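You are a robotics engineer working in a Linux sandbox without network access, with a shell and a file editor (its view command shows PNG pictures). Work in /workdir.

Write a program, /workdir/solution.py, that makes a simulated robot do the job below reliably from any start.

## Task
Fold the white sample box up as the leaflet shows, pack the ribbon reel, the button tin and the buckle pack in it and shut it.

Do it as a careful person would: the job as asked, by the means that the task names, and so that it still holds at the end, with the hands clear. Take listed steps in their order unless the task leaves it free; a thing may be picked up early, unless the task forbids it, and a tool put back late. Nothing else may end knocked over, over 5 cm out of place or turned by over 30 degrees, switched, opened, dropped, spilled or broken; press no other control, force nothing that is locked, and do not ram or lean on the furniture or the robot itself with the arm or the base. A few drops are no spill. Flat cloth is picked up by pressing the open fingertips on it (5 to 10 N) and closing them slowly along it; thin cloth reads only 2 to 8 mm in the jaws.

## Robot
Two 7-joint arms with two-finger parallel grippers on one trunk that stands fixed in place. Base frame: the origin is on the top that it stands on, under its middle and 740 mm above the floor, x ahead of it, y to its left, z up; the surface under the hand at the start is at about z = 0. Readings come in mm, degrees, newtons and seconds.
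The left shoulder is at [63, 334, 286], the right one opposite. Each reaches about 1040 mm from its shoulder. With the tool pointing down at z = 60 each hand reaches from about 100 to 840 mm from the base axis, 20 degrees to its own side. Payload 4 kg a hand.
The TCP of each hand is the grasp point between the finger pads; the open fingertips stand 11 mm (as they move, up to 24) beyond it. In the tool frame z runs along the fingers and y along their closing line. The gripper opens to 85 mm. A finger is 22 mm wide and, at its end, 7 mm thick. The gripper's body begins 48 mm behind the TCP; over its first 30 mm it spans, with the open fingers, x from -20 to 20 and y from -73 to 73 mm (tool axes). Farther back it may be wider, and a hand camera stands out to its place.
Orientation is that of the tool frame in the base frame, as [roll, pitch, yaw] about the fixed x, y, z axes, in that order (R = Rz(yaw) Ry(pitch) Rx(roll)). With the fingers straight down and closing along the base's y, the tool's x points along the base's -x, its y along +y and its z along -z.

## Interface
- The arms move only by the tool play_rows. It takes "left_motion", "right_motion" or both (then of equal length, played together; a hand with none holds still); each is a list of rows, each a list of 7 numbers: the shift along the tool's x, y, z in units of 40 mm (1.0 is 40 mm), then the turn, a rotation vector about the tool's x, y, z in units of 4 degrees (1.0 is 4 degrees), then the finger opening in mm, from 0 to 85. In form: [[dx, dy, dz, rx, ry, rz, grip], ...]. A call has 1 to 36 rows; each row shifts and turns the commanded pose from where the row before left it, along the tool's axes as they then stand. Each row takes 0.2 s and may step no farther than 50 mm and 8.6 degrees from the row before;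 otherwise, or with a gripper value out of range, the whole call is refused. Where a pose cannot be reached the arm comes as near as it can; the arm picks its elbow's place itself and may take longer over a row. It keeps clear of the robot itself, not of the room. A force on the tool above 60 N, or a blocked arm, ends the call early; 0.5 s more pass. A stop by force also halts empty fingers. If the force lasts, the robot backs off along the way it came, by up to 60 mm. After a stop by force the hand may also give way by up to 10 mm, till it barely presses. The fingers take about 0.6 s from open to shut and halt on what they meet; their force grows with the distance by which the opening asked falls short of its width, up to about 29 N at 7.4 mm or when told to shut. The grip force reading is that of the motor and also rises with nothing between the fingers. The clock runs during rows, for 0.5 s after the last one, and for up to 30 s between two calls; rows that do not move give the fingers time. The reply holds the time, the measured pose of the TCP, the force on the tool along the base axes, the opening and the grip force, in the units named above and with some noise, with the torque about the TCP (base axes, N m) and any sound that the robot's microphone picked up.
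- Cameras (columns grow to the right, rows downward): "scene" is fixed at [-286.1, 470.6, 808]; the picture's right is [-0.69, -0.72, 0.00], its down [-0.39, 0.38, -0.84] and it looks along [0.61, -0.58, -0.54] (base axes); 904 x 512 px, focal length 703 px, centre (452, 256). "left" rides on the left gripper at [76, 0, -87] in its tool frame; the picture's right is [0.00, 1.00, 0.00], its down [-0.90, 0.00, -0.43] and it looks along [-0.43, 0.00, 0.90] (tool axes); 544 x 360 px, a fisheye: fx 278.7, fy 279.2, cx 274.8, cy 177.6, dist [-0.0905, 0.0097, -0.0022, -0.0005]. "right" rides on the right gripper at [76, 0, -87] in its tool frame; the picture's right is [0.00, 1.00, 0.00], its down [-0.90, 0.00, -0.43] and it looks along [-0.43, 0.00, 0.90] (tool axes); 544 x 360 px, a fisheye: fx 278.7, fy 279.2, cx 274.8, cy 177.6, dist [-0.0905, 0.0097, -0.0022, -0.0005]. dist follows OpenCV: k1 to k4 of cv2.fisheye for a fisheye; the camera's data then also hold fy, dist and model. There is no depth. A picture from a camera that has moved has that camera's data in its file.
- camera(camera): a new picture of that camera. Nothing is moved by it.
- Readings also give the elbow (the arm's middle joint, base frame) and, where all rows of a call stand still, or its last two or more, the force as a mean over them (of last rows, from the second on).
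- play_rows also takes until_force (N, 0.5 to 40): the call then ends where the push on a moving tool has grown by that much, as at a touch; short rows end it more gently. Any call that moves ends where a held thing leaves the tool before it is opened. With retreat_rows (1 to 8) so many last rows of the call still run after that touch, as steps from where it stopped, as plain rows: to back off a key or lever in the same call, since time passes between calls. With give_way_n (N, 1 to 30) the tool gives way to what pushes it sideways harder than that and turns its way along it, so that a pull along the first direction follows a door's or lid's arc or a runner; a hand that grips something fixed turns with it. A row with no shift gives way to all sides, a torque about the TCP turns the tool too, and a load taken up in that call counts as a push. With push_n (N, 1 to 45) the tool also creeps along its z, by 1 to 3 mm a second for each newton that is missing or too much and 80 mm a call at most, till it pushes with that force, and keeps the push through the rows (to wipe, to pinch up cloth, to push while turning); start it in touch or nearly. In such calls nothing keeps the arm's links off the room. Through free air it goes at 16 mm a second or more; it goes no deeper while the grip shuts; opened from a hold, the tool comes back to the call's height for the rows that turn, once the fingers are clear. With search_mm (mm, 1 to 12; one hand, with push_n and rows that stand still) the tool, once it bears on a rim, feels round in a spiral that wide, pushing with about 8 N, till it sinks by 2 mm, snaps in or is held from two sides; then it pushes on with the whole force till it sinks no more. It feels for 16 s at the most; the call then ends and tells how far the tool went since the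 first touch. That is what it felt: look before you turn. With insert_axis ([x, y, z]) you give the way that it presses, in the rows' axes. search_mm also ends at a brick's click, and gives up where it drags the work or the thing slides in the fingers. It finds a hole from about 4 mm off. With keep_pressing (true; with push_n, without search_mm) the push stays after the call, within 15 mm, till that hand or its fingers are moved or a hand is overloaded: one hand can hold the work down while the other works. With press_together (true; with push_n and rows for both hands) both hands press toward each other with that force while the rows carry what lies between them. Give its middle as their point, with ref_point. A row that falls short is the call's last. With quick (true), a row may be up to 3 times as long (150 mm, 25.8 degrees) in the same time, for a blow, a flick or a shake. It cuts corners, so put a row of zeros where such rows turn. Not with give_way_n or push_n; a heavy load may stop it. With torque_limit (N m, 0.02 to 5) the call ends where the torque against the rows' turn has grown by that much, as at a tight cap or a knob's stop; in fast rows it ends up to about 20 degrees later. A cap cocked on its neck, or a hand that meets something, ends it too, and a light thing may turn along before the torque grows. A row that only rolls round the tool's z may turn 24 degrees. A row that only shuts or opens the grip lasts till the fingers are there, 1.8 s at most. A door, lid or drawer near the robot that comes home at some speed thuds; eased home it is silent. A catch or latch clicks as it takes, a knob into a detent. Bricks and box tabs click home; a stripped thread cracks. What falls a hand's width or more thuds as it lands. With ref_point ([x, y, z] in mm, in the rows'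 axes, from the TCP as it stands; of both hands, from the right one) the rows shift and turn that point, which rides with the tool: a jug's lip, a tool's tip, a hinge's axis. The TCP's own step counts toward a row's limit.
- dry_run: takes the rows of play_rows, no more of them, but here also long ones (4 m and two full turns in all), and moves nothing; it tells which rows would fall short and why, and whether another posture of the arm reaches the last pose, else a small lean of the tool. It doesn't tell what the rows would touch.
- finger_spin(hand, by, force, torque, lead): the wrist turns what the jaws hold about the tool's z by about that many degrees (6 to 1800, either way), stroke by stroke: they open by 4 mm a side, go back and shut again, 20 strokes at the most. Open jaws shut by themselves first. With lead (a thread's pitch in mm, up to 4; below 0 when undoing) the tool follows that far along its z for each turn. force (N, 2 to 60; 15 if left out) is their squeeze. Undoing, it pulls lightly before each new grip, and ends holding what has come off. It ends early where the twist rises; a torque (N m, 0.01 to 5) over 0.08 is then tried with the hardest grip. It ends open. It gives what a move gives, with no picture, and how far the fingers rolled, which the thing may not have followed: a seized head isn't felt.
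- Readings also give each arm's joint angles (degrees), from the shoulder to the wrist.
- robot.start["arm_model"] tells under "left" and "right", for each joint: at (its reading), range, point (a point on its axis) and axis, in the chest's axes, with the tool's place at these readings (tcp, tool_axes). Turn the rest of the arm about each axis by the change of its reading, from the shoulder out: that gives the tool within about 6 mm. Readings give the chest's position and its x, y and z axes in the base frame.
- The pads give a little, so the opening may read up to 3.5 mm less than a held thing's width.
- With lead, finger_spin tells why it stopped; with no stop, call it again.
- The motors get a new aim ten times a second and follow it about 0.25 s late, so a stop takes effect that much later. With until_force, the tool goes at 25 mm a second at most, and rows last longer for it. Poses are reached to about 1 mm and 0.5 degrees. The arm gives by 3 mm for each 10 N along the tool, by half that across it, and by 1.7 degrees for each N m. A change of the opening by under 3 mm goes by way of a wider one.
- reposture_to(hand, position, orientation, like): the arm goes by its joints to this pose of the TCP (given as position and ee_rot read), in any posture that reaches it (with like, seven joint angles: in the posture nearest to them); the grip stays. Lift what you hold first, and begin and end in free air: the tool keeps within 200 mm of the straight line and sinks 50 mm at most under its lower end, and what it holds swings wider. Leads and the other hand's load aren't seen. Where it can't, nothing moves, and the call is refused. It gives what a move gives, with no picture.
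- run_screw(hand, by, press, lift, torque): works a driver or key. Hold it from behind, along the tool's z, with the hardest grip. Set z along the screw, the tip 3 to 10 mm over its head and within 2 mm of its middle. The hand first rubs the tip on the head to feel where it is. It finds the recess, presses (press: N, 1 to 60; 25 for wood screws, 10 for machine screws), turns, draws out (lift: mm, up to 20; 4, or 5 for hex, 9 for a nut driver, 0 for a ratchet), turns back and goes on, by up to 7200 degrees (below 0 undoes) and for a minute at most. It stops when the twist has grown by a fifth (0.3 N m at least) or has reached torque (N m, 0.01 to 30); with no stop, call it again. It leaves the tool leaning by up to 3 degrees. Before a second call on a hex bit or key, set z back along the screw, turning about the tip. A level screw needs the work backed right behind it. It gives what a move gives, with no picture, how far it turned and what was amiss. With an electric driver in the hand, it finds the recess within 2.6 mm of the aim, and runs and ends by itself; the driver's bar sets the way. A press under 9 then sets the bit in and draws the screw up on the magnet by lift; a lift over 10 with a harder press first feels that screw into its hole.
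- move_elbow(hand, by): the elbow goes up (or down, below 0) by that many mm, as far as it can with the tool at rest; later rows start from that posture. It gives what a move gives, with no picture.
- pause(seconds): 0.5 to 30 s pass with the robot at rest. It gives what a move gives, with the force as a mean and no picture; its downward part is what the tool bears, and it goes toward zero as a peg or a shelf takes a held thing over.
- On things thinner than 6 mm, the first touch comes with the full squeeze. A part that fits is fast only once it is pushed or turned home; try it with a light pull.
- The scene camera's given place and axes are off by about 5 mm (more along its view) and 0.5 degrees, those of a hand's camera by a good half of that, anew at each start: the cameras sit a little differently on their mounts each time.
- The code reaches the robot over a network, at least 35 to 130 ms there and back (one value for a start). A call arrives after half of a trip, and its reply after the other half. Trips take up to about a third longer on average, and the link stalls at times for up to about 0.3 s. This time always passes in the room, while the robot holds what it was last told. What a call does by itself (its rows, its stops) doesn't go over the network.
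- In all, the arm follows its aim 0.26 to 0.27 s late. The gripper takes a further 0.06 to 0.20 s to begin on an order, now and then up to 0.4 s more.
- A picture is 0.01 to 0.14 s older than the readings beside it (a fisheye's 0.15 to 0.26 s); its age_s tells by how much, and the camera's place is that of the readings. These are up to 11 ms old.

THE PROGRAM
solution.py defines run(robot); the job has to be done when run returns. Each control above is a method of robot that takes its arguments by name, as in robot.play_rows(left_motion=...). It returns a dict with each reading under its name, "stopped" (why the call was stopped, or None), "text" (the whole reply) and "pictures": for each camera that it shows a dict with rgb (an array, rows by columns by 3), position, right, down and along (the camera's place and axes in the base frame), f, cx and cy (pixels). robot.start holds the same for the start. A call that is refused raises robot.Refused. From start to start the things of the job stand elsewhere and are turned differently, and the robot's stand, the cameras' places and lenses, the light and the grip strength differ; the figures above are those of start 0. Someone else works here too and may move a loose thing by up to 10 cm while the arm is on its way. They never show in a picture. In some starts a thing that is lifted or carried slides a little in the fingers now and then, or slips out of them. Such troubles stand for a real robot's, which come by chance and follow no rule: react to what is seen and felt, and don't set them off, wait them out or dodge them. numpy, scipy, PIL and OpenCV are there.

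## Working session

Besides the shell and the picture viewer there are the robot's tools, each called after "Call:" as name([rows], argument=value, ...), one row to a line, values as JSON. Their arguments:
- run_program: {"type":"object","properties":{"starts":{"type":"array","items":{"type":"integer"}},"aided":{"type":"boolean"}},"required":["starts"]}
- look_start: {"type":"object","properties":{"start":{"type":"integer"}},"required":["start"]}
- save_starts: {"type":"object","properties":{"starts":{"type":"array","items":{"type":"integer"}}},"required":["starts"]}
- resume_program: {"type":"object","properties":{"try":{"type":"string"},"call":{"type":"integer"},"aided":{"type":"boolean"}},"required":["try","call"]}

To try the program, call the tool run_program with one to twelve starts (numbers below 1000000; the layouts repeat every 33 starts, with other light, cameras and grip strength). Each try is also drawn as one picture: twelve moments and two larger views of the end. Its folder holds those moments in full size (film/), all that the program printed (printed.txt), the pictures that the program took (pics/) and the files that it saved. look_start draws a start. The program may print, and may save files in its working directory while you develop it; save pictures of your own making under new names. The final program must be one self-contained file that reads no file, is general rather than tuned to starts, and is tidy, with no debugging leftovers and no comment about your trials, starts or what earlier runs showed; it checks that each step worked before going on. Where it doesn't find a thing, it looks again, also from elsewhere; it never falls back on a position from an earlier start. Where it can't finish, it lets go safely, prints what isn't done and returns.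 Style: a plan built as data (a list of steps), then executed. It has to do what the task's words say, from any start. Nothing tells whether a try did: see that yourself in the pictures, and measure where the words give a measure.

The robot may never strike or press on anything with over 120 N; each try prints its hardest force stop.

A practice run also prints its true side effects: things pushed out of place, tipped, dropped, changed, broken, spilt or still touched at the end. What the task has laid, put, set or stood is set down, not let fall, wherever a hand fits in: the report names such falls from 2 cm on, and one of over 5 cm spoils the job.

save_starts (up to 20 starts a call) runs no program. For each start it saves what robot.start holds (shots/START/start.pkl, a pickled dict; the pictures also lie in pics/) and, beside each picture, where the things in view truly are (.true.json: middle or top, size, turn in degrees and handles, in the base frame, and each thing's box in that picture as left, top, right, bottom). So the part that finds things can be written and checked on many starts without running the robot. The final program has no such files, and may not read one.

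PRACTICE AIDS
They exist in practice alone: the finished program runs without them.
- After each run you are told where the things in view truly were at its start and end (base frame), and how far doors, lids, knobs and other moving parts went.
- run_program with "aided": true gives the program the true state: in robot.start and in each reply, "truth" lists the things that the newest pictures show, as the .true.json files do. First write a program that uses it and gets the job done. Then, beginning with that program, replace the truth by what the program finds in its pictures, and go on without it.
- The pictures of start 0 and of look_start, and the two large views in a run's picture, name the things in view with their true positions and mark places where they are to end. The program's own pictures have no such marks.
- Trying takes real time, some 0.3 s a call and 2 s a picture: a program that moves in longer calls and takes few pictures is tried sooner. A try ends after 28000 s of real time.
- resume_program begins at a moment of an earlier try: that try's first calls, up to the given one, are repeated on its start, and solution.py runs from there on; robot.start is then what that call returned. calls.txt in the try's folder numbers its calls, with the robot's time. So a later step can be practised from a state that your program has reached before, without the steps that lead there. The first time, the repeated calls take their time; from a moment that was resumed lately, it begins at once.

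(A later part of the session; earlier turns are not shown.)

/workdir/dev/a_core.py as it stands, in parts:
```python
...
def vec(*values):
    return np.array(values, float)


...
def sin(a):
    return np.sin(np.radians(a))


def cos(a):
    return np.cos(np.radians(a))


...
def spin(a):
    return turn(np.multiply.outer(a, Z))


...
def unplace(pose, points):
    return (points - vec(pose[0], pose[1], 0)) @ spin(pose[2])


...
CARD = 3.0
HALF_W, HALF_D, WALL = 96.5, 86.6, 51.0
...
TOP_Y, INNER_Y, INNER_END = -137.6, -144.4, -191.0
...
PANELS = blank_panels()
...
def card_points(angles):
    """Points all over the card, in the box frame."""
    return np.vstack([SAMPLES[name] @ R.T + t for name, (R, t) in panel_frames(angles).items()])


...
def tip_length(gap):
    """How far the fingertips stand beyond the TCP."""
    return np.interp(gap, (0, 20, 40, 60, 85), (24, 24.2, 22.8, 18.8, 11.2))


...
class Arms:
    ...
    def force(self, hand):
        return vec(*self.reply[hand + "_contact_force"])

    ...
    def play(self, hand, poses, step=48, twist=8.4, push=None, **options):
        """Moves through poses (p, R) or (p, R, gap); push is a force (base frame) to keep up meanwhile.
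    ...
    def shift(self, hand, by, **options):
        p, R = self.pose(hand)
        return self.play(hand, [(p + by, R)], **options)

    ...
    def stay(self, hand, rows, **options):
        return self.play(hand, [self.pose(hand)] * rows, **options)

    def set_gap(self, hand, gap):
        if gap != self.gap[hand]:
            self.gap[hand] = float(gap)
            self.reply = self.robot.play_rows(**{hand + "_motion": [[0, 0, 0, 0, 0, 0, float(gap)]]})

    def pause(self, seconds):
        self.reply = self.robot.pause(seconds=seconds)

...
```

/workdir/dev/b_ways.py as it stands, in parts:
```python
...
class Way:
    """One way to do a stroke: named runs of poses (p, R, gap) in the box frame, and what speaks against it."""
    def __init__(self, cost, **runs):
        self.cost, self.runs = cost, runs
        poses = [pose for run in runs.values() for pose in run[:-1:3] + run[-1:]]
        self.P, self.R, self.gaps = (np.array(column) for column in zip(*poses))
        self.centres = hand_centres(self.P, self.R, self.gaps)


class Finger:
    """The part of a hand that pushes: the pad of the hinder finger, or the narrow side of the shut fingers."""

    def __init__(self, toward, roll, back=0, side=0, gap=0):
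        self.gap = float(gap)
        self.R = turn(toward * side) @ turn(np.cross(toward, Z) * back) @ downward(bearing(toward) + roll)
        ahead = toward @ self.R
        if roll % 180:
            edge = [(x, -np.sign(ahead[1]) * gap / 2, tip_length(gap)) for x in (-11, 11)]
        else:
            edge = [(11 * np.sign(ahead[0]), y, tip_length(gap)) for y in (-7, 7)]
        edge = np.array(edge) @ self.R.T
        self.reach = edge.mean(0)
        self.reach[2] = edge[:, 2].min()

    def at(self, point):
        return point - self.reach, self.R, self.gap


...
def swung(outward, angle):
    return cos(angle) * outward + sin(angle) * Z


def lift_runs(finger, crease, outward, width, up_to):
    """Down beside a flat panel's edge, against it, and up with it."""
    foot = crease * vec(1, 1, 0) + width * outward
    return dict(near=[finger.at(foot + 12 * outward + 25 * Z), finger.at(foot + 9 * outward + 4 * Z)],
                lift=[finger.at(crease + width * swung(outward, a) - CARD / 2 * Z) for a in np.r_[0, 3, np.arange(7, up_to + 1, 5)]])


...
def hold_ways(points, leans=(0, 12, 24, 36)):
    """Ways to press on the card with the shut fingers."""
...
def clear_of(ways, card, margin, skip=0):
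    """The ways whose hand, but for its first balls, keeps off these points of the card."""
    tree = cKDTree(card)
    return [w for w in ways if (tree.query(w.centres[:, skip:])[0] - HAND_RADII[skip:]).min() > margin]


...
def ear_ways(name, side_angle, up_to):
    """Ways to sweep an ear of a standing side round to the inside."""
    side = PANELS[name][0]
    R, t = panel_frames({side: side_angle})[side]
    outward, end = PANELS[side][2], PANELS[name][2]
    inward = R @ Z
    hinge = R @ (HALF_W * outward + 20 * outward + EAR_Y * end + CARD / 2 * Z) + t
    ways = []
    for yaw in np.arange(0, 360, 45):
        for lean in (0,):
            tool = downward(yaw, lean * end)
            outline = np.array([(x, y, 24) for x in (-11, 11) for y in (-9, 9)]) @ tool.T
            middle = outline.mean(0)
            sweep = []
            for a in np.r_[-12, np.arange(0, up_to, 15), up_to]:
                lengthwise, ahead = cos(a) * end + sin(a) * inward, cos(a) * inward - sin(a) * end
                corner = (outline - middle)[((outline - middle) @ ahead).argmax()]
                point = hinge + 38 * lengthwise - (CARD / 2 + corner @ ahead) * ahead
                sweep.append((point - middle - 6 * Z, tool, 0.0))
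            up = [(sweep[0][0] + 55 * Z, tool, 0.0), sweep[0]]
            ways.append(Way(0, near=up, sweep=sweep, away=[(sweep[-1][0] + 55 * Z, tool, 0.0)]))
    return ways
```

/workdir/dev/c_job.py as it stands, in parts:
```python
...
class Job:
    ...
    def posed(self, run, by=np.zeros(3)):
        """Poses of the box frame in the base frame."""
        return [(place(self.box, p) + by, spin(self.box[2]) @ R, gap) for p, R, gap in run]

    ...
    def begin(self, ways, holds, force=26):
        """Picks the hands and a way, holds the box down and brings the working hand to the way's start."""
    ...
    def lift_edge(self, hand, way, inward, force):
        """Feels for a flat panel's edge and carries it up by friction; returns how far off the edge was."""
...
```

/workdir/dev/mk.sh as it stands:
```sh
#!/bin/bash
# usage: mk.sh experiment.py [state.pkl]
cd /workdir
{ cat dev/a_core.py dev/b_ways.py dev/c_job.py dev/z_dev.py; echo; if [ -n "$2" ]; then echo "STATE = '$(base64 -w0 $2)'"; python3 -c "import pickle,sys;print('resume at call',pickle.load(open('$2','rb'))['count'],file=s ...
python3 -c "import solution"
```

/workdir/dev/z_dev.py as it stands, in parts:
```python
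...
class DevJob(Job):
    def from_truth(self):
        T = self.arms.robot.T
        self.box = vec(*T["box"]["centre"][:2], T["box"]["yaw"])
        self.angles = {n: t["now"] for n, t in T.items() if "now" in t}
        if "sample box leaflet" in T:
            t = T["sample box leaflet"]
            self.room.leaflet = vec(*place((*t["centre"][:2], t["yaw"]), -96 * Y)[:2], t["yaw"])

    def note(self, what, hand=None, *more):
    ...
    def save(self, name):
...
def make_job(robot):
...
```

Call:
run_program(starts=[28], aided=true)

```text
start 28: the program ran to its end; ended at 163 s after 83 calls; force stops 0; side effects: trim box is still touched; picture: runs/019_start28/film.png
truly, at the start (base frame, mm): white sample box middle [499.0, -244.0, 2.0], turned 6.0 degrees; ribbon reel middle [788.0, -525.0, 19.0], turned 122.0 degrees; white sample box inside top [499.0, -243.0, 3.0], turned 6.0 degrees; button tin middle [716.0, -570.0, 18.0], turned 122.0 degrees; buckle pack middle [633.0, -622.0, 18.0], turned 122.0 degrees; white sample box left lid wing middle [364.0, -35.0, 2.0], turned to 0.0 degrees (shut 90.0, open 0.0); white sample box lid middle [476.0, -26.0, 2.0], turned to -0.0 degrees (shut 90.0, open 0.0); white sample box left back ear middle [366.0, -146.0, 2.0], turned to 0.0 degrees (shut 90.0, open 0.0); white sample box lid flap middle [465.0, 76.0, 2.0], turned to 0.0 degrees (shut 90.0, open 0.0); white sample box back wall middle [487.0, -133.0, 2.0], turned to -0.0 degrees (shut 90.0, open 0.0); sample box leaflet middle [278.0, -593.0, 133.0], turned 136.0 degrees; white sample box right lid wing middle [587.0, -11.0, 2.0], turned to 0.0 degrees (shut 90.0, open 0.0); white sample box left front ear middle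 [389.0, -369.0, 2.0], turned to -0.0 degrees (shut 90.0, open 0.0); white sample box inner wall middle [517.0, -413.0, 2.0], turned to -0.0 degrees (shut 90.0, open 0.0); white sample box left side middle [377.0, -257.0, 2.0], turned to -0.0 degrees (shut 90.0, open 0.0); white sample box wall top middle [514.0, -385.0, 2.0], turned to -0.0 degrees (shut 90.0, open 0.0)
truly, at the end (base frame, mm): white sample box middle [561.0, -302.0, 2.0], turned -8.0 degrees; ribbon reel middle [788.0, -525.0, 19.0], turned 122.0 degrees; white sample box inside top [561.0, -301.0, 3.0], turned -8.0 degrees; button tin middle [716.0, -570.0, 18.0], turned 122.0 degrees; buckle pack middle [633.0, -622.0, 18.0], turned 122.0 degrees; white sample box left side middle [446.0, -286.0, 18.0], turned to 39.1 degrees (shut 90.0, open 0.0); white sample box left front ear middle [452.0, -373.0, 40.0], turned to 86.6 degrees (shut 90.0, open 0.0); white sample box right side middle [680.0, -319.0, 12.0], turned to 24.3 degrees (shut 90.0, open 0.0); white sample box right back ear middle [695.0, -208.0, 12.0], turned to -1.0 degrees (shut 90.0, open 0.0); white sample box back wall middle [576.0, -191.0, 2.0], turned to 0.2 degrees (shut 90.0, open 0.0); white sample box left back ear middle [461.0, -176.0, 17.0], turned to -1.5 degrees (shut 90.0, open 0.0); white sample box front wall middle [545.0, -414.0, 2.0], turned to 0.0 degrees (shut 90.0, open 0.0); white sample box wall top middle [542.0, -442.0, 2.0], turned to -0.0 degrees (shut 90.0, open 0.0); white sample box right front ear middle [656.0, -401.0, 39.0], turned to 86.9 degrees (shut 90.0, open 0.0); white sample box inner wall middle [538.0, -470.0, 2.0], turned to -0.0 degrees (shut 90.0, open 0.0); white sample box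 right lid wing middle [702.0, -97.0, 2.0], turned to -0.0 degrees (shut 90.0, open 0.0)
truly, parts that move: white sample box left lid wing turns from 90 (shut) to 0 (open) degrees: 0 at the start, 0 to 0.1 on the way, 0.1 at the end; white sample box lid turns from 90 (shut) to 0 (open) degrees: -0 at the start, -0.3 to -0 on the way, -0.2 at the end; white sample box left back ear turns from 90 (shut) to 0 (open) degrees: 0 at the start, -6.4 to 0.1 on the way, -1.5 at the end; white sample box lid flap turns from 90 (shut) to 0 (open) degrees: 0 at the start, 0 to 0 on the way, 0 at the end; white sample box back wall turns from 90 (shut) to 0 (open) degrees: -0 at the start, -0 to 0.2 on the way, 0.2 at the end; white sample box right lid wing turns from 90 (shut) to 0 (open) degrees: 0 at the start, 0 to 0 on the way, -0 at the end; white sample box left front ear turns from 90 (shut) to 0 (open) degrees: -0 at the start, -6.4 to 153.4 on the way, 86.6 at the end; white sample box inner wall turns from 90 (shut) to 0 (open) degrees: -0 at the start, -0 to -0 on the way, -0 at the end
 ls=79 rs=74
[45 t92] swept right tcp[-71.6 -55.   45.5] F[ 1.2 -0.6  1. ] H[-1.6  1.5 12. ] | [505.0, -249.0, 2.0] 3.0 0 lfe=153 ls=73 rs=74
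[46 t92] away right tcp[-72.3 -54.5  99.5] F[-0.3  0.2 -0.1] H[-0.6  1.9 11.3] | [505.0, -249.0, 2.0] 3.0 0 lfe=89 ls=69 rs=74
=== saved left_front_ear at call 46
[52 t101] pressed right tcp[  2.6 -54.   27.5] F[-2.  -0.4 12.3] H[-2.  -0.4 12.3] | [505.0, -248.0, 2.0] 3.0 0 lfe=87 ls=69 rs=74
[53 t102] eased right tcp[  2.6 -54.   27.5] F[-2.4 -0.5 11.8] H[-2.4 -0.5 11.8] | [505.0, -248.0, 2.0] 3.0 0 lfe=87 ls=69 rs=74
[55 t104] near left tcp[-126.   119.8   30.9] F[-3.7  3.6  2.7] H[ 3.7 -2.8  8.8] | [518.0, -256.0, 2.0] -3.0 0 lfe=87 ls=12 rs=74
[57 t111] swept left tcp[-75.3  58.7  49.5] F[-3.6  9.   4.8] H[-0.1 -4.8 12.8] | [559.0, -301.0, 2.0] -8.0 0 lbe=-2 lfe=87 ls=36 rs=73
[58 t112] away left tcp[-76.4  51.2 104. ] F[0.6 0.5 0.1] H[-0.3 -5.3 13.6] | [559.0, -301.0, 2.0] -8.0 0 lbe=-2 lfe=87 ls=39 rs=73
=== saved left_back_ear at call 58
[65 t122] pressed left tcp[ 1.9 59.  29. ] F[-3.8  2.6 11.8] H[-3.8  2.6 11.8] | [560.0, -302.0, 2.0] -8.0 0 lbe=-2 lfe=87 ls=39 rs=73
[66 t122] eased left tcp[ 1.9 59.  29. ] F[-1.6  2.4 11.5] H[-1.6  2.4 11.5] | [560.0, -302.0, 2.0] -8.0 0 lbe=-2 lfe=87 ls=39 rs=73
[68 t127] near right tcp[ 122.4 -116.6   34.2] F[-0.4 -0.2  0.8] H[-2.1  1.7 12. ] | [560.0, -302.0, 2.0] -8.0 0 lbe=-2 lfe=87? ls=39 rs=73 rfe=2
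[70 t134] swept right tcp[ 74.2 -55.5  47.1] F[-0.3  0.2  0.3] H[-1.6  1.5 12. ] | [560.0, -302.0, 2.0] -8.0 0 lbe=-2 lfe=87 ls=39 rs=70 rfe=153
[71 t135] away right tcp[ 73.6 -56.6 101.1] F[ 0.7  0.9 -0.1] H[-1.8  1.8 11.9] | [560.0, -302.0, 2.0] -8.0 0 lbe=-2 lfe=87 ls=39 rs=67 rfe=88
=== saved right_front_ear at call 71
[76 t148] pressed left tcp[-52.3   3.8  25.1] F[-2.3  4.4 11.3] H[-2.3  4.4 11.3] | [560.0, -302.0, 2.0] -8.0 0 lbe=-2 lfe=87 ls=39 rs=67 rfe=87
[77 t149] eased left tcp[-52.3   3.8  25.1] F[-2.7  1.7 11. ] H[-2.7  1.7 11. ] | [560.0, -302.0, 2.0] -8.0 0 lbe=-2 lfe=87 ls=39 rs=67 rfe=87
[80 t155] near right tcp[125.3 118.6  30.1] F[1.3 1.  2. ] H[-1.1  0.1 11.1] | [561.0, -302.0, 2.0] -8.0 0 lbe=-2 lfe=87 ls=39 rs=5 rfe=87?
[82 t162] swept right tcp[74.4 53.6 48. ] F[-0.7 -0.3  0.2] H[-0.6  0.5 11.7] | [561.0, -302.0, 2.0] -8.0 0 lbe=-2 lfe=87 ls=39 rbe=-1 rs=24 rfe=87
[83 t163] away right tcp[ 76.6  53.8 105.4] F[-0.2 -0.8 -1. ] H[-1.9  1.2 12.3] | [561.0, -302.0, 2.0] -8.0 0 lbe=-2 lfe=87 ls=39 rbe=-1 rs=24 rfe=87
=== saved right_back_ear at call 83
```

```bash
cd /workdir; cat $(ls -d runs/* | tail -1)/printed.txt | head -32
```

```text
[4 t12] pressed left tcp[-1.6 53.4 27.3] F[-6.7  7.9 24.8] H[-6.7  7.9 24.8] | [500.0, -246.0, 2.0] 6.0 0 
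[5 t13] eased left tcp[-1.7 53.5 27.3] F[-3.7  3.6 25.4] H[-3.7  3.6 25.4] | [500.0, -246.0, 2.0] 6.0 0 
[12 t23] preload right tcp[130.8 -43.6  29.1] F[10.1 -3.   0.8] H[-3.4  4.4 24.5] | [499.0, -247.0, 1.0] 5.0 0 rs=3
[13 t25] lifted right tcp[106.7 -42.4  61.6] F[ 0.5 -0.3  0.5] H[-4.8  4.  25. ] [-0.3 -0.   0. ] | [497.0, -247.0, 1.0] 5.0 0 rs=9
[15 t33] over right tcp[ 55.6 -39.9  57.8] F[ 1.1 -1.   2.8] H[-4.7  3.4 25.2] | [497.0, -248.0, 1.0] 5.0 0 rs=132
[16 t34] away right tcp[ 75.4 -39.8  95.7] F[-0.5 -0.3 -0.3] H[-5.1  3.4 24.4] | [497.0, -248.0, 1.0] 5.0 0 rs=75
=== saved right_side at call 16
[21 t40] pressed right tcp[  6.2 -57.6  25.1] F[-5.5  0.6 26.9] H[-5.5  0.6 26.9] | [497.0, -247.0, 2.0] 5.0 0 rs=74
[22 t41] eased right tcp[  6.2 -57.6  25.1] F[-3.9  0.6 28.1] H[-3.9  0.6 28.1] | [497.0, -247.0, 2.0] 5.0 0 rs=74
[29 t55] preload left tcp[-129.8   40.3   26.5] F[-9.2  3.9  2.1] H[-1.4 -0.5 25.4] | [499.0, -247.0, 2.0] 4.0 0 rs=74
[30 t57] lifted left tcp[-110.4   42.3   60.5] F[-11.4   5.3   5.3] H[ 2.3 -1.  25.3] [-4.4 -0.4 -0. ] | [504.0, -247.0, 2.0] 3.0 0 ls=42 rs=74
[32 t65] over left tcp[-49.4  38.3  58.1] F[-5.7  1.1  2.3] H[ 3.2 -1.9 25.7] | [504.0, -247.0, 2.0] 3.0 0 lbe=-6 lfe=-6 ls=138 rs=74
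[33 t66] away left tcp[-73.9  42.   98.1] F[ 0.2  0.5 -0.7] H[ 1.8 -2.1 25.7] | [504.0, -247.0, 2.0] 3.0 0 ls=78 rs=74
=== saved left_side at call 33
[39 t80] pressed left tcp[ 2.4 51.7 27.4] F[-1.6  2.5 12.6] H[-1.6  2.5 12.6] | [504.0, -248.0, 2.0] 3.0 0 ls=78 rs=74
[40 t80] eased left tcp[ 2.4 51.7 27.4] F[-2.   2.1 12.6] H[-2.   2.1 12.6] | [504.0, -248.0, 2.0] 3.0 0 ls=78 rs=74
[43 t85] near right tcp[-119.4 -118.5   35.2] F[-0.5  0.6  0. ] H[-2.   1.2 11.6] | [504.0, -248.0, 2.0] 3.0 0 lfe=3 ls=79 rs=74
[45 t92] swept right tcp[-71.6 -55.   45.5] F[ 1.2 -0.6  1. ] H[-1.6  1.5 12. ] | [505.0, -249.0, 2.0] 3.0 0 lfe=153 ls=73 rs=74
[46 t92] away right tcp[-72.3 -54.5  99.5] F[-0.3  0.2 -0.1] H[-0.6  1.9 11.3] | [505.0, -249.0, 2.0] 3.0 0 lfe=89 ls=69 rs=74
=== saved left_front_ear at call 46
[52 t101] pressed right tcp[  2.6 -54.   27.5] F[-2.  -0.4 12.3] H[-2.  -0.4 12.3] | [505.0, -248.0, 2.0] 3.0 0 lfe=87 ls=69 rs=74
[53 t102] eased right tcp[  2.6 -54.   27.5] F[-2.4 -0.5 11.8] H[-2.4 -0.5 11.8] | [505.0, -248.0, 2.0] 3.0 0 lfe=87 ls=69 rs=74
[55 t104] near left tcp[-126.   119.8   30.9] F[-3.7  3.6  2.7] H[ 3.7 -2.8  8.8] | [518.0, -256.0, 2.0] -3.0 0 lfe=87 ls=12 rs=74
[57 t111] swept left tcp[-75.3  58.7  49.5] F[-3.6  9.   4.8] H[-0.1 -4.8 12.8] | [559.0, -301.0, 2.0] -8.0 0 lbe=-2 lfe=87 ls=36 rs=73
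[58 t112] away left tcp[-76.4  51.2 104. ] F[0.6 0.5 0.1] H[-0.3 -5.3 13.6] | [559.0, -301.0, 2.0] -8.0 0 lbe=-2 lfe=87 ls=39 rs=73
=== saved left_back_ear at call 58
[65 t122] pressed left tcp[ 1.9 59.  29. ] F[-3.8  2.6 11.8] H[-3.8  2.6 11.8] | [560.0, -302.0, 2.0] -8.0 0 lbe=-2 lfe=87 ls=39 rs=73
[66 t122] eased left tcp[ 1.9 59.  29. ] F[-1.6  2.4 11.5] H[-1.6  2.4 11.5] | [560.0, -302.0, 2.0] -8.0 0 lbe=-2 lfe=87 ls=39 rs=73
[68 t127] near right tcp[ 122.4 -116.6   34.2] F[-0.4 -0.2  0.8] H[-2.1  1.7 12. ] | [560.0, -302.0, 2.0] -8.0 0 lbe=-2 lfe=87? ls=39 rs=73 rfe=2
[70 t134] swept right tcp[ 74.2 -55.5  47.1] F[-0.3  0.2  0.3] H[-1.6  1.5 12. ] | [560.0, -302.0, 2.0] -8.0 0 lbe=-2 lfe=87 ls=39 rs=70 rfe=153
[71 t135] away right tcp[ 73.6 -56.6 101.1] F[ 0.7  0.9 -0.1] H[-1.8  1.8 11.9] | [560.0, -302.0, 2.0] -8.0 0 lbe=-2 lfe=87 ls=39 rs=67 rfe=88
=== saved right_front_ear at call 71
```

```bash
cd /workdir; python3 - <<'EOF'
s=open('dev/b_ways.py').read()
s=s.replace('''            up = [(sweep[0][0] + 55 * Z, tool, 0.0), sweep[0]]
''','''            up = [(sweep[0][0] + 22 * outward + h * Z, tool, 0.0) for h in (55, 0)]
''')
s=s.replace('''def __init__(self, toward, roll, back=0, side=0, gap=0):''','''def __init__(self, toward, roll, back=0, side=0, gap=0, foremost=False):''')
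s=s.replace('''            edge = [(x, -np.sign(ahead[1]) * gap / 2, tip_length(gap)) for x in (-11, 11)]''','''            edge = [(x, (1 if foremost else -1) * np.sign(ahead[1]) * gap / 2, tip_length(gap)) for x in (-11, 11)]''')
s+='''

def roll_ways():
    """Ways to lift the front wall, to roll its inner wall over the ears and to pinch it home."""
    crease, width = vec(0, -HALF_D, CARD / 2), -HALF_D - INNER_END
    ways = []
    for roll in (90, -90):
        def inner(y, z, back, gap):
            return Finger(Y, roll, back, 0, gap, foremost=True).at(vec(0, y, z))
        under = [inner(-212, z, 8, 45) for z in (75, 16)]
        up = [inner(-HALF_D - 8 - 86 * cos(a), 86 * sin(a), 8, 45) for a in np.arange(14, 96, 9)]
        over = [inner(y, z, 12, 45) for y, z in ((-75, 84), (-63, 76), (-55, 66), (-51, 56))]
        down = [inner(*point) for point in ((-51, 46, 12, 42), (-53, 36, 9, 38), (-57, 26, 5, 33), (-62, 18, 0, 28))]
        ways.append(Way(0, **lift_runs(Finger(Y, roll, 6, 0, 45), crease, -Y, width, 37), under=under, up=up,
                        over=over, down=down, pinch=[inner(-83.2, 18, 0, 0)]))
    return ways
'''
open('dev/b_ways.py','w').write(s)
EOF
cat > dev/x1.py <<'EOF'
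def run(robot):
    job = make_job(robot); job.from_truth(); arms = job.arms
    holds = hold_ways([vec(x, y, CARD) for x, y in ((0, 0), (0, 50), (0, -50), (-45, 0), (45, 0))])
    for name in ("left front ear", "right front ear", "right back ear", "left back ear"):
        ways = ear_ways(name, job.angles[PANELS[name][0]], 142)
        card = job.angles and card_points(job.angles)
        good = clear_of(holds, card[card[:, 2] > 8], 4)
        hand, way = job.begin(ways, good, 12)
        job.from_truth()
        arms.play(hand, job.posed(way.runs["near"]))
        arms.play(hand, job.posed(way.runs["sweep"]))
        arms.pause(3)
        job.note("swept", hand)
        arms.play(hand, job.posed(way.runs["away"]))
        job.note("away", hand)
        job.from_truth()
    job.save("ears")
    card = card_points(job.angles)
    good = clear_of(hold_ways([vec(x, 50, CARD) for x in (0,)]), card[card[:, 2] > 8], 4)
    hand, way = job.begin(roll_ways(), good, 20)
    job.from_truth()
    job.lift_edge(hand, way, spin(job.box[2]) @ Y, 9)
    job.note("lifted", hand); job.from_truth()
    arms.play(hand, job.posed(way.runs["under"]))
    job.note("under", hand)
    job.extra = hand, way.runs
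    job.save("under")
    for part in ("up", "over", "down", "pinch"):
        for pose in way.runs[part][::2 if part == "up" else 1]:
            arms.play(hand, job.posed([pose]))
            job.note(part, hand, arms.reply[hand + "_finger_gap"])
    arms.stay(hand, 3)
    job.note("pinched", hand, arms.reply[hand + "_finger_gap"])
    arms.set_gap(hand, 30)
    arms.shift(hand, 60 * Z)
    job.note("free", hand)
    job.save("front")
EOF
dev/mk.sh x1.py runs/019_start28/state_left_side.pkl
```

```text
resume at call 33
```

Call:
resume_program(try="019_start28", call=33, aided=true)

```text
start 28: the program ran to its end; ended at 193 s after 74 calls; force stops 0; side effects: trim box is still touched; picture: runs/020_start28/film.png
truly, at the start (base frame, mm): white sample box middle [499.0, -244.0, 2.0], turned 6.0 degrees; ribbon reel middle [788.0, -525.0, 19.0], turned 122.0 degrees; white sample box inside top [499.0, -243.0, 3.0], turned 6.0 degrees; button tin middle [716.0, -570.0, 18.0], turned 122.0 degrees; buckle pack middle [633.0, -622.0, 18.0], turned 122.0 degrees; white sample box left lid wing middle [364.0, -35.0, 2.0], turned to 0.0 degrees (shut 90.0, open 0.0); white sample box lid middle [476.0, -26.0, 2.0], turned to -0.0 degrees (shut 90.0, open 0.0); white sample box left back ear middle [366.0, -146.0, 2.0], turned to 0.0 degrees (shut 90.0, open 0.0); white sample box lid flap middle [465.0, 76.0, 2.0], turned to 0.0 degrees (shut 90.0, open 0.0); white sample box back wall middle [487.0, -133.0, 2.0], turned to -0.0 degrees (shut 90.0, open 0.0); sample box leaflet middle [278.0, -593.0, 133.0], turned 136.0 degrees; white sample box right lid wing middle [587.0, -11.0, 2.0], turned to 0.0 degrees (shut 90.0, open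 0.0); white sample box left front ear middle [389.0, -369.0, 2.0], turned to -0.0 degrees (shut 90.0, open 0.0); white sample box inner wall middle [517.0, -413.0, 2.0], turned to -0.0 degrees (shut 90.0, open 0.0); white sample box left side middle [377.0, -257.0, 2.0], turned to -0.0 degrees (shut 90.0, open 0.0); white sample box wall top middle [514.0, -385.0, 2.0], turned to -0.0 degrees (shut 90.0, open 0.0)
truly, at the end (base frame, mm): white sample box middle [506.0, -253.0, 1.0], turned 2.0 degrees; ribbon reel middle [788.0, -525.0, 19.0], turned 122.0 degrees; white sample box inside top [506.0, -251.0, 3.0], turned 2.0 degrees; button tin middle [716.0, -570.0, 18.0], turned 122.0 degrees; buckle pack middle [633.0, -622.0, 18.0], turned 122.0 degrees; white sample box back wall middle [502.0, -141.0, 2.0], turned to 0.2 degrees (shut 90.0, open 0.0); white sample box right back ear middle [582.0, -163.0, 35.0], turned to 81.9 degrees (shut 90.0, open 0.0); white sample box left back ear middle [424.0, -167.0, 35.0], turned to 78.7 degrees (shut 90.0, open 0.0); white sample box right front ear middle [589.0, -340.0, 36.0], turned to 77.4 degrees (shut 90.0, open 0.0); white sample box left front ear middle [431.0, -345.0, 35.0], turned to 78.8 degrees (shut 90.0, open 0.0); white sample box front wall middle [510.0, -365.0, 2.0], turned to 0.1 degrees (shut 90.0, open 0.0); white sample box right side middle [612.0, -249.0, 25.0], turned to 68.8 degrees (shut 90.0, open 0.0); white sample box wall top middle [512.0, -394.0, 2.0], turned to 0.2 degrees (shut 90.0, open 0.0); white sample box left side middle [401.0, -257.0, 26.0], turned to 69.6 degrees (shut 90.0, open 0.0); white sample box inner wall middle [513.0, -422.0, 2.0], turned to 0.3 degrees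 (shut 90.0, open 0.0); white sample box lid middle [498.0, -34.0, 2.0], turned to -0.2 degrees (shut 90.0, open 0.0)
truly, parts that move: white sample box left lid wing turns from 90 (shut) to 0 (open) degrees: 0 at the start, 0 to 0 on the way, 0 at the end; white sample box lid turns from 90 (shut) to 0 (open) degrees: -0 at the start, -0.3 to -0 on the way, -0.2 at the end; white sample box left back ear turns from 90 (shut) to 0 (open) degrees: 0 at the start, -7.7 to 139.4 on the way, 78.7 at the end; white sample box lid flap turns from 90 (shut) to 0 (open) degrees: 0 at the start, 0 to 0 on the way, 0 at the end; white sample box back wall turns from 90 (shut) to 0 (open) degrees: -0 at the start, -0 to 0.3 on the way, 0.2 at the end; white sample box right lid wing turns from 90 (shut) to 0 (open) degrees: 0 at the start, 0 to 0 on the way, -0 at the end; white sample box left front ear turns from 90 (shut) to 0 (open) degrees: -0 at the start, -7.8 to 139 on the way, 78.8 at the end; white sample box inner wall turns from 90 (shut) to 0 (open) degrees: -0 at the start, -0 to 0.4 on the way, 0.3 at the end
call 90
[91 t174] up right tcp[   0.6 -203.4   38.3] F[-0.3  0.3  0.5] H[-3.6  3.8 21. ] 44.9 | [506.0, -253.0, 1.0] 2.0 0 lbe=79 lfe=79 ls=70 rbe=82 rs=69 rfe=77
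[92 t174] up right tcp[   0.1 -192.3   64.9] F[-0.8  0.4 -0.2] H[-3.7  2.9 21. ] 44.9 | [506.0, -253.0, 1.0] 2.0 0 lbe=79 lfe=79 ls=70 rbe=82 rs=69 rfe=77
[93 t176] up right tcp[   0.4 -176.    85.4] F[ 0.3  0.4 -0.5] H[-2.9  2.1 19.8] 44.9 | [506.0, -253.0, 1.0] 2.0 0 lbe=79 lfe=79 ls=70 rbe=82 rs=69 rfe=77
[94 t177] up right tcp[  -0.  -153.1   97.2] F[-0.3 -0.1  0.2] H[-2.8  2.3 19.5] 44.9 | [506.0, -253.0, 1.0] 2.0 0 lbe=79 lfe=79 ls=70 rbe=82 rs=69 rfe=77
[95 t178] up right tcp[  -0.1 -126.5  104.8] F[0.8 0.6 0.4] H[-2.   3.9 20.6] 44.9 | [506.0, -253.0, 1.0] 2.0 0 lbe=79 lfe=79 ls=70 rbe=82 rs=69 rfe=77
[96 t178] over right tcp[   0.4 -100.2  100. ] F[ 0.6  0.8 -0.2] H[-3.2  3.3 19.8] 44.9 | [506.0, -253.0, 1.0] 2.0 0 lbe=79 lfe=79 ls=70 rbe=82 rs=69 rfe=77
[97 t180] over right tcp[  0.3 -90.3  93. ] F[ 0.   0.8 -0.6] H[-2.3  3.8 19.5] 44.9 | [506.0, -253.0, 1.0] 2.0 0 lbe=79 lfe=79 ls=70 rbe=82 rs=69 rfe=77
[98 t181] over right tcp[  0.2 -80.9  83.3] F[ 0.5 -0.   0.4] H[-3.   2.5 19.6] 44.9 | [506.0, -253.0, 1.0] 2.0 0 lbe=79 lfe=79 ls=70 rbe=82 rs=69 rfe=77
[99 t182] over right tcp[ -0.4 -77.3  72.6] F[ 0.5 -0.2  0.3] H[-3.1  4.1 19.6] 44.9 | [506.0, -253.0, 1.0] 2.0 0 lbe=79 lfe=79 ls=70 rbe=82 rs=69 rfe=77
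[100 t183] down right tcp[  0.  -76.5  63.3] F[-1.3  0.2  0. ] H[-2.5  4.  19.2] 42.2 | [506.0, -253.0, 1.0] 2.0 0 lbe=79 lfe=79 ls=70 rbe=82 rs=69 rfe=77
[101 t184] down right tcp[ -0.9 -74.6  54.9] F[-0.4 -0.1 -0.3] H[-2.9  2.7 21.2] 38.1 | [506.0, -253.0, 1.0] 2.0 0 lbe=79 lfe=79 ls=70 rbe=82 rs=69 rfe=77
[102 t186] down right tcp[ -0.2 -75.3  46.8] F[0.  0.2 0. ] H[-2.1  3.  19.5] 32.8 | [506.0, -253.0, 1.0] 2.0 0 lbe=79 lfe=79 ls=70 rbe=82 rs=69 rfe=77
[103 t188] down right tcp[ -0.5 -76.3  41.7] F[0.5 0.9 0.1] H[-2.8  3.1 19.5] 28.0 | [506.0, -253.0, 2.0] 2.0 0 lbe=79 lfe=79 ls=70 rbe=82 rs=69 rfe=77
[104 t189] pinch right tcp[  0.2 -83.6  42.2] F[ 0.4  0.4 -0.3] H[-2.1  3.6 19. ] 0.0 | [506.0, -253.0, 2.0] 2.0 0 lbe=79 lfe=79 ls=70 rbe=82 rs=69 rfe=77
[105 t190] pinched right tcp[  0.2 -83.5  42.2] F[0.  0.1 0.3] H[-1.9  3.5 19.7] 0.0 | [506.0, -253.0, 2.0] 2.0 0 lbe=79 lfe=79 ls=70 rbe=82 rs=69 rfe=77
[107 t193] free right tcp[  1.3 -84.1 103.2] F[-0.9  0.1  0. ] H[-2.9  2.9 19.3] | [506.0, -253.0, 2.0] 2.0 0 lbe=79 lfe=79 ls=70 rbe=82 rs=69 rfe=77
=== saved front at call 107
```

```bash
cd /workdir; grep -v -e pressed -e eased $(ls -d runs/* | tail -1)/printed.txt | head -18
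```

```text
[44 t88] swept right tcp[-65.4 -63.2  48.2] F[-0.2  0.   0.7] H[-1.1  1.1 12.1] | [503.0, -250.0, 2.0] 2.0 0 lfe=139 ls=76 rbe=-1 rs=76 rfe=-1
[45 t89] away right tcp[-66.7 -62.4 100.3] F[-0.4  0.2 -0.4] H[-1.2  2.4 12.9] | [503.0, -250.0, 2.0] 2.0 0 lfe=80 ls=70 rbe=-1 rs=76 rfe=-1
[49 t100] swept right tcp[ 66.  -63.9  47.6] F[ 0.3 -0.5  0.6] H[-0.1  1.5 12.1] | [503.0, -250.0, 2.0] 2.0 0 lfe=79 ls=70 rbe=-1 rs=73 rfe=137
[50 t101] away right tcp[ 69.3 -62.7 102.5] F[ 0.5 -0.2  0.6] H[-0.1  1.1 12.6] | [503.0, -250.0, 2.0] 2.0 0 lfe=79 ls=70 rbe=-1 rs=68 rfe=78
[61 t127] swept right tcp[72.9 63.  50.5] F[-0.5  0.9  0.7] H[-1.6  2.1 12.9] | [504.0, -252.0, 2.0] 2.0 0 lfe=79 ls=70 rbe=144 rs=72 rfe=78
[62 t128] away right tcp[ 70.8  62.8 108.9] F[ 0.7 -0.4  0.2] H[-1.2  1.5 12.3] | [504.0, -252.0, 2.0] 2.0 0 lfe=79 ls=70 rbe=83 rs=69 rfe=78
[73 t150] swept left tcp[-69.2  64.6  51.7] F[-0.1  0.2  0.6] H[-2.4  0.6 11.7] | [504.0, -251.0, 2.0] 2.0 0 lbe=139 lfe=79 ls=75 rbe=82 rs=69 rfe=78
[74 t151] away left tcp[-70.6  63.2 104.6] F[ 0.6 -0.  -0.6] H[-2.7 -0.1 12.7] | [504.0, -251.0, 2.0] 2.0 0 lbe=79 lfe=79 ls=70 rbe=82 rs=69 rfe=78
=== saved ears at call 74
[88 t169] preload right tcp[  -0.7 -171.9   24.7] F[-1.8 -8.4  0. ] H[-3.6  2.2 19. ] | [506.0, -253.0, 2.0] 2.0 0 lbe=79 lfe=79 ls=70 rbe=82 rs=69 rfe=77
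[89 t171] lifted right tcp[  -1.  -145.5   88.1] F[ 0.1 -0.5 -0.6] H[-3.1  5.1 19.4] | [506.0, -253.0, 1.0] 2.0 0 lbe=79 lfe=79 ls=70 rbe=82 rs=69 rfe=77
[90 t173] under right tcp[  -1.2 -237.    34.2] F[-0.3  0.6  0.6] H[-2.8  2.9 19.1] | [506.0, -253.0, 1.0] 2.0 0 lbe=79 lfe=79 ls=70 rbe=82 rs=69 rfe=77
=== saved under at call 90
[91 t174] up right tcp[   0.6 -203.4   38.3] F[-0.3  0.3  0.5] H[-3.6  3.8 21. ] 44.9 | [506.0, -253.0, 1.0] 2.0 0 lbe=79 lfe=79 ls=70 rbe=82 rs=69 rfe=77
[92 t174] up right tcp[   0.1 -192.3   64.9] F[-0.8  0.4 -0.2] H[-3.7  2.9 21. ] 44.9 | [506.0, -253.0, 1.0] 2.0 0 lbe=79 lfe=79 ls=70 rbe=82 rs=69 rfe=77
[93 t176] up right tcp[   0.4 -176.    85.4] F[ 0.3  0.4 -0.5] H[-2.9  2.1 19.8] 44.9 | [506.0, -253.0, 1.0] 2.0 0 lbe=79 lfe=79 ls=70 rbe=82 rs=69 rfe=77
[94 t177] up right tcp[  -0.  -153.1   97.2] F[-0.3 -0.1  0.2] H[-2.8  2.3 19.5] 44.9 | [506.0, -253.0, 1.0] 2.0 0 lbe=79 lfe=79 ls=70 rbe=82 rs=69 rfe=77
[95 t178] up right tcp[  -0.1 -126.5  104.8] F[0.8 0.6 0.4] H[-2.   3.9 20.6] 44.9 | [506.0, -253.0, 1.0] 2.0 0 lbe=79 lfe=79 ls=70 rbe=82 rs=69 rfe=77
```

```bash
cd /workdir; cat > dev/x2.py <<'EOF'
def run(robot):
    job = make_job(robot); arms = job.arms; job.from_truth(); hand = "right"
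    inward = spin(job.box[2]) @ Y
    f = Finger(Y, 90, 6, 0, 45)
    tip = lambda: unplace(job.box, arms.pose(hand)[0]) + f.reach
    def show(w):
        T = arms.robot.T
        print(w, tip(), arms.force(hand) @ spin(job.box[2]), [T[n]["now"] for n in ("front", "top", "inner")], T["inner"]["centre"], arms.reply[hand + "_finger_gap"], arms.reply[hand + "_moment"])
    show("start")
    for a in (0, 1, 2, 3, 4, 6, 8, 10, 13, 16, 20, 24, 28):
        p, R = arms.pose(hand)
        b = {0: 1, 1: 2, 2: 3, 3: 4, 4: 6, 6: 8, 8: 10, 10: 13, 13: 16}.get(a, a + 4)
        arms.play(hand, [(p + spin(job.box[2]) @ (104 * (swung(-Y, b) - swung(-Y, a))), R)], push=9 * inward)
        show(f"a{b}")
EOF
dev/mk.sh x2.py runs/020_start28/state_under.pkl
```

```text
resume at call 90
```

Call:
resume_program(try="020_start28", call=55, aided=true)

```text
start 28: the program ran to its end; ended at 125 s after 13 calls; force stops 0; side effects: trim box is still touched; picture: runs/021_start28/film.png
truly, at the start (base frame, mm): white sample box middle [499.0, -244.0, 2.0], turned 6.0 degrees; ribbon reel middle [788.0, -525.0, 19.0], turned 122.0 degrees; white sample box inside top [499.0, -243.0, 3.0], turned 6.0 degrees; button tin middle [716.0, -570.0, 18.0], turned 122.0 degrees; buckle pack middle [633.0, -622.0, 18.0], turned 122.0 degrees; white sample box left lid wing middle [364.0, -35.0, 2.0], turned to 0.0 degrees (shut 90.0, open 0.0); white sample box lid middle [476.0, -26.0, 2.0], turned to -0.0 degrees (shut 90.0, open 0.0); white sample box left back ear middle [366.0, -146.0, 2.0], turned to 0.0 degrees (shut 90.0, open 0.0); white sample box lid flap middle [465.0, 76.0, 2.0], turned to 0.0 degrees (shut 90.0, open 0.0); white sample box back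 wall middle [487.0, -133.0, 2.0], turned to -0.0 degrees (shut 90.0, open 0.0); sample box leaflet middle [278.0, -593.0, 133.0], turned 136.0 degrees; white sample box right lid wing middle [587.0, -11.0, 2.0], turned to 0.0 degrees (shut 90.0, open 0.0); white sample box left front ear middle [389.0, -369.0, 2.0], turned to -0.0 degrees (shut 90.0, open 0.0); white sample box inner wall middle [517.0, -413.0, 2.0], turned to -0.0 degrees (shut 90.0, open 0.0); white sample box left side middle [377.0, -257.0, 2.0], turned to -0.0 degrees (shut 90.0, open 0.0); white sample box wall top middle [514.0, -385.0, 2.0], turned to -0.0 degrees (shut 90.0, open 0.0)
truly, at the end (base frame, mm): white sample box middle [502.0, -249.0, 2.0], turned 2.0 degrees; ribbon reel middle [788.0, -525.0, 19.0], turned 122.0 degrees; white sample box inside top [502.0, -248.0, 3.0], turned 2.0 degrees; button tin middle [716.0, -570.0, 18.0], turned 122.0 degrees; buckle pack middle [633.0, -622.0, 18.0], turned 122.0 degrees; white sample box left side middle [397.0, -253.0, 26.0], turned to 69.7 degrees (shut 90.0, open 0.0); white sample box left front ear middle [428.0, -341.0, 35.0], turned to 78.3 degrees (shut 90.0, open 0.0); white sample box left back ear middle [393.0, -142.0, 25.0], turned to -0.4 degrees (shut 90.0, open 0.0); white sample box back wall middle [498.0, -137.0, 2.0], turned to 0.0 degrees (shut 90.0, open 0.0); white sample box front wall middle [507.0, -362.0, 2.0], turned to 0.1 degrees (shut 90.0, open 0.0); white sample box right side middle [608.0, -245.0, 25.0], turned to 68.8 degrees (shut 90.0, open 0.0); white sample box right front ear middle [585.0, -335.0, 36.0], turned to 78.1 degrees (shut 90.0, open 0.0); white sample box wall top middle [508.0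, -390.0, 2.0], turned to -0.0 degrees (shut 90.0, open 0.0); white sample box right back ear middle [604.0, -134.0, 25.0], turned to -1.0 degrees (shut 90.0, open 0.0); white sample box inner wall middle [509.0, -419.0, 2.0], turned to -0.0 degrees (shut 90.0, open 0.0); white sample box lid middle [494.0, -30.0, 2.0], turned to -0.0 degrees (shut 90.0, open 0.0)
truly, parts that move: white sample box left lid wing turns from 90 (shut) to 0 (open) degrees: 0 at the start, 0 to 0 on the way, 0 at the end; white sample box lid turns from 90 (shut) to 0 (open) degrees: -0 at the start, -0.1 to -0 on the way, -0 at the end; white sample box left back ear turns from 90 (shut) to 0 (open) degrees: 0 at the start, -0.4 to 0 on the way, -0.4 at the end; white sample box lid flap turns from 90 (shut) to 0 (open) degrees: 0 at the start, 0 to 0 on the way, 0 at the end; white sample box back wall turns from 90 (shut) to 0 (open) degrees: -0 at the start, -0 to 0.1 on the way, 0 at the end; white sample box right lid wing turns from 90 (shut) to 0 (open) degrees: 0 at the start, 0 to 0 on the way, -0 at the end; white sample box left front ear turns from 90 (shut) to 0 (open) degrees: -0 at the start, -0.5 to 138.1 on the way, 78.3 at the end; white sample box inner wall turns from 90 (shut) to 0 (open) degrees: -0 at the start, -0 to -0 on the way, -0 at the end
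start [ 70.5 -83.2  78.4] [-0.2  0.5  1.1] [0.1, -0.0, -0.0] [509.0, -419.0, 2.0] 0.2 [0.01, -0.03, 0.0]
a1 [ 70.4 -79.7  80.4] [-0.6  0.7 -1. ] [0.1, -0.0, -0.0] [509.0, -419.0, 2.0] 44.6 [-0.01, -0.01, -0.02]
a2 [ 70.1 -76.1  82.6] [ 0.1 -1.3 -0.7] [0.1, -0.0, -0.0] [509.0, -419.0, 2.0] 44.6 [-0.01, -0.03, 0.02]
a3 [ 70.2 -71.8  83.6] [-0.6 -0.5  0.1] [0.1, -0.0, -0.0] [509.0, -419.0, 2.0] 44.6 [0.02, -0.01, -0.03]
a4 [ 70.4 -68.1  85.9] [ 0.1 -0.  -0.3] [0.1, -0.0, -0.0] [509.0, -419.0, 2.0] 44.6 [-0.01, -0.01, 0.03]
a6 [ 70.3 -63.7  89.2] [ 0.2 -0.1  0.2] [0.1, -0.0, -0.0] [509.0, -419.0, 2.0] 44.6 [0.0, 0.03, 0.01]
a8 [ 70.4 -59.3  92.8] [ 0.2 -0.2 -0.6] [0.1, -0.0, -0.0] [509.0, -419.0, 2.0] 44.6 [0.01, 0.01, -0.01]
a10 [ 71.  -55.1  96.8] [ 0.   0.1 -0.2] [0.1, -0.0, -0.0] [509.0, -419.0, 2.0] 44.6 [-0.02, -0.02, 0.0]
a13 [ 70.8 -50.8 101.9] [0.4 0.7 0.7] [0.1, -0.0, -0.0] [509.0, -419.0, 2.0] 44.6 [-0.04, 0.0, -0.02]
a16 [ 70.4 -45.2 106.9] [-0.6 -0.6  0.3] [0.1, -0.0, -0.0] [509.0, -419.0, 2.0] 44.6 [-0.02, 0.01, -0.03]
a20 [ 70.7 -39.5 113.9] [-0.4  0.9 -0.6] [0.1, -0.0, -0.0] [509.0, -419.0, 2.0] 44.6 [-0.02, 0.02, 0.0]
a24 [ 70.5 -32.6 121.1] [0.6 0.1 0.6] [0.1, -0.0, -0.0] [509.0, -419.0, 2.0] 44.6 [-0.01, 0.02, -0.01]
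a28 [ 70.4 -25.6 127.2] [1.1 0.1 0.8] [0.1, -0.0, -0.0] [509.0, -419.0, 2.0] 44.6 [0.0, -0.01, -0.01]
a32 [ 70.  -18.4 134. ] [0.4 0.6 1.3] [0.1, -0.0, -0.0] [509.0, -419.0, 2.0] 44.6 [0.01, -0.01, 0.0]
```

```bash
cd /workdir; sed -n '1,3p;30,36p;52,58p;84,92p' runs/020_start28/calls.txt
```

```text
1 7.9 s play_rows
2 8.8 s play_rows
3 10.1 s play_rows
30 55.8 s play_rows
31 59.8 s play_rows
32 63.4 s pause
33 64.4 s play_rows
34 65.4 s play_rows
35 67.2 s play_rows
36 70.7 s play_rows
52 110.1 s play_rows
53 110.9 s play_rows
54 111.8 s play_rows
55 113.0 s play_rows
56 114.4 s play_rows
57 115.2 s play_rows
58 118.8 s play_rows
84 164.4 s play_rows
85 165.3 s play_rows
86 166.5 s play_rows
87 167.8 s play_rows
88 169.1 s play_rows
89 171.3 s play_rows
90 172.8 s play_rows
91 173.6 s play_rows
92 174.4 s play_rows
```

Call:
resume_program(try="020_start28", call=87, aided=true)

```text
start 28: the program ran to its end; ended at 179 s after 13 calls; force stops 0; side effects: trim box is still touched; picture: runs/022_start28/film.png
truly, at the start (base frame, mm): white sample box middle [499.0, -244.0, 2.0], turned 6.0 degrees; ribbon reel middle [788.0, -525.0, 19.0], turned 122.0 degrees; white sample box inside top [499.0, -243.0, 3.0], turned 6.0 degrees; button tin middle [716.0, -570.0, 18.0], turned 122.0 degrees; buckle pack middle [633.0, -622.0, 18.0], turned 122.0 degrees; white sample box left lid wing middle [364.0, -35.0, 2.0], turned to 0.0 degrees (shut 90.0, open 0.0); white sample box lid middle [476.0, -26.0, 2.0], turned to -0.0 degrees (shut 90.0, open 0.0); white sample box left back ear middle [366.0, -146.0, 2.0], turned to 0.0 degrees (shut 90.0, open 0.0); white sample box lid flap middle [465.0, 76.0, 2.0], turned to 0.0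 degrees (shut 90.0, open 0.0); white sample box back wall middle [487.0, -133.0, 2.0], turned to -0.0 degrees (shut 90.0, open 0.0); sample box leaflet middle [278.0, -593.0, 133.0], turned 136.0 degrees; white sample box right lid wing middle [587.0, -11.0, 2.0], turned to 0.0 degrees (shut 90.0, open 0.0); white sample box left front ear middle [389.0, -369.0, 2.0], turned to -0.0 degrees (shut 90.0, open 0.0); white sample box inner wall middle [517.0, -413.0, 2.0], turned to -0.0 degrees (shut 90.0, open 0.0); white sample box left side middle [377.0, -257.0, 2.0], turned to -0.0 degrees (shut 90.0, open 0.0); white sample box wall top middle [514.0, -385.0, 2.0], turned to -0.0 degrees (shut 90.0, open 0.0)
truly, at the end (base frame, mm): white sample box middle [505.0, -251.0, 2.0], turned 2.0 degrees; ribbon reel middle [788.0, -525.0, 19.0], turned 122.0 degrees; white sample box inside top [505.0, -250.0, 3.0], turned 2.0 degrees; button tin middle [716.0, -570.0, 18.0], turned 122.0 degrees; buckle pack middle [633.0, -622.0, 18.0], turned 122.0 degrees; white sample box back wall middle [500.0, -139.0, 2.0], turned to 0.2 degrees (shut 90.0, open 0.0); white sample box wall top middle [510.0, -392.0, 3.0], turned to -1.3 degrees (shut 90.0, open 0.0); white sample box right back ear middle [581.0, -161.0, 35.0], turned to 82.1 degrees (shut 90.0, open 0.0); white sample box inner wall middle [511.0, -421.0, 3.0], turned to -1.0 degrees (shut 90.0, open 0.0); white sample box front wall middle [509.0, -363.0, 2.0], turned to 2.0 degrees (shut 90.0, open 0.0); white sample box left back ear middle [423.0, -166.0, 35.0], turned to 78.9 degrees (shut 90.0, open 0.0); white sample box right front ear middle [587.0, -337.0, 36.0], turned to 78.0 degrees (shut 90.0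, open 0.0); white sample box left front ear middle [430.0, -343.0, 35.0], turned to 78.2 degrees (shut 90.0, open 0.0); white sample box right side middle [610.0, -247.0, 25.0], turned to 68.8 degrees (shut 90.0, open 0.0); white sample box left side middle [400.0, -255.0, 26.0], turned to 70.1 degrees (shut 90.0, open 0.0); white sample box lid middle [496.0, -32.0, 2.0], turned to -0.2 degrees (shut 90.0, open 0.0)
truly, parts that move: white sample box left lid wing turns from 90 (shut) to 0 (open) degrees: 0 at the start, 0 to 0 on the way, 0 at the end; white sample box lid turns from 90 (shut) to 0 (open) degrees: -0 at the start, -0.2 to -0 on the way, -0.2 at the end; white sample box left back ear turns from 90 (shut) to 0 (open) degrees: 0 at the start, -0.4 to 140 on the way, 78.9 at the end; white sample box lid flap turns from 90 (shut) to 0 (open) degrees: 0 at the start, 0 to 0 on the way, 0 at the end; white sample box back wall turns from 90 (shut) to 0 (open) degrees: -0 at the start, -0 to 0.2 on the way, 0.2 at the end; white sample box right lid wing turns from 90 (shut) to 0 (open) degrees: 0 at the start, 0 to 0 on the way, -0 at the end; white sample box left front ear turns from 90 (shut) to 0 (open) degrees: -0 at the start, -0 to 78.4 on the way, 78.2 at the end; white sample box inner wall turns from 90 (shut) to 0 (open) degrees: -0 at the start, -1 to 12.8 on the way, -1 at the end
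start [   1.5 -192.8    1.1] [-1.1 -0.9  0.9] [0.2, -0.0, -0.0] [511.0, -421.0, 2.0] 45.4 [-0.02, -0.02, 0.0]
a1 [   2.5 -192.4    2.4] [-1.  -4.5 -0.6] [0.7, 0.0, -0.0] [511.0, -421.0, 3.0] 45.5 [-0.11, 0.07, -0.04]
a2 [   2.3 -192.1    4.8] [-0.5 -7.1 -0.8] [1.5, 0.8, 0.6] [511.0, -421.0, 4.0] 45.5 [-0.14, -0.01, 0.05]
a3 [   2.5 -191.8    6.5] [-1.4 -7.7  0.2] [1.8, 1.4, 1.3] [511.0, -421.0, 5.0] 46.1 [-0.14, 0.02, 0.0]
a4 [   2.4 -191.2    8.8] [-1.1 -7.7  0.6] [2.1, 2.4, 2.2] [511.0, -421.0, 7.0] 46.1 [-0.19, 0.05, 0.06]
a6 [   2.6 -190.8   12.7] [-0.3 -7.8  0. ] [3.2, 3.5, 3.3] [511.0, -420.0, 10.0] 46.1 [-0.18, 0.05, 0.05]
a8 [   2.7 -190.2   16.1] [-0.7 -8.6 -0.1] [3.9, 4.7, 4.4] [511.0, -420.0, 12.0] 46.1 [-0.2, 0.03, 0.05]
a10 [   2.7 -189.3   19.4] [-1.5 -8.1  0.5] [4.8, 5.7, 5.3] [511.0, -420.0, 14.0] 46.1 [-0.22, 0.02, 0.03]
a13 [   2.9 -187.7   25.3] [-1.8 -7.6  0.9] [6.9, 7.0, 6.5] [511.0, -419.0, 18.0] 46.1 [-0.18, 0.05, 0.0]
a16 [   2.7 -185.8   30.4] [-1.  -8.6  0.8] [8.3, 8.7, 8.0] [511.0, -418.0, 22.0] 46.1 [-0.22, 0.0, 0.08]
a20 [   3.1 -183.4   37.1] [-0.9 -6.9  0.8] [10.7, 10.3, 9.4] [511.0, -416.0, 26.0] 46.1 [-0.19, 0.03, 0.03]
a24 [   2.8 -179.8   44.2] [-0.4 -7.   1. ] [13.4, 11.8, 10.8] [511.0, -414.0, 31.0] 46.1 [-0.16, 0.02, 0.04]
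a28 [   3.3 -175.4   50.8] [-0.8 -5.8  0.5] [15.2, 13.9, 12.8] [511.0, -412.0, 35.0] 45.5 [-0.16, 0.03, 0.02]
a32 [   3.  -166.7   56.6] [ 0.5 -0.2  0.4] [2.0, -1.3, -1.0] [511.0, -421.0, 3.0] 44.5 [0.02, 0.04, -0.01]
```

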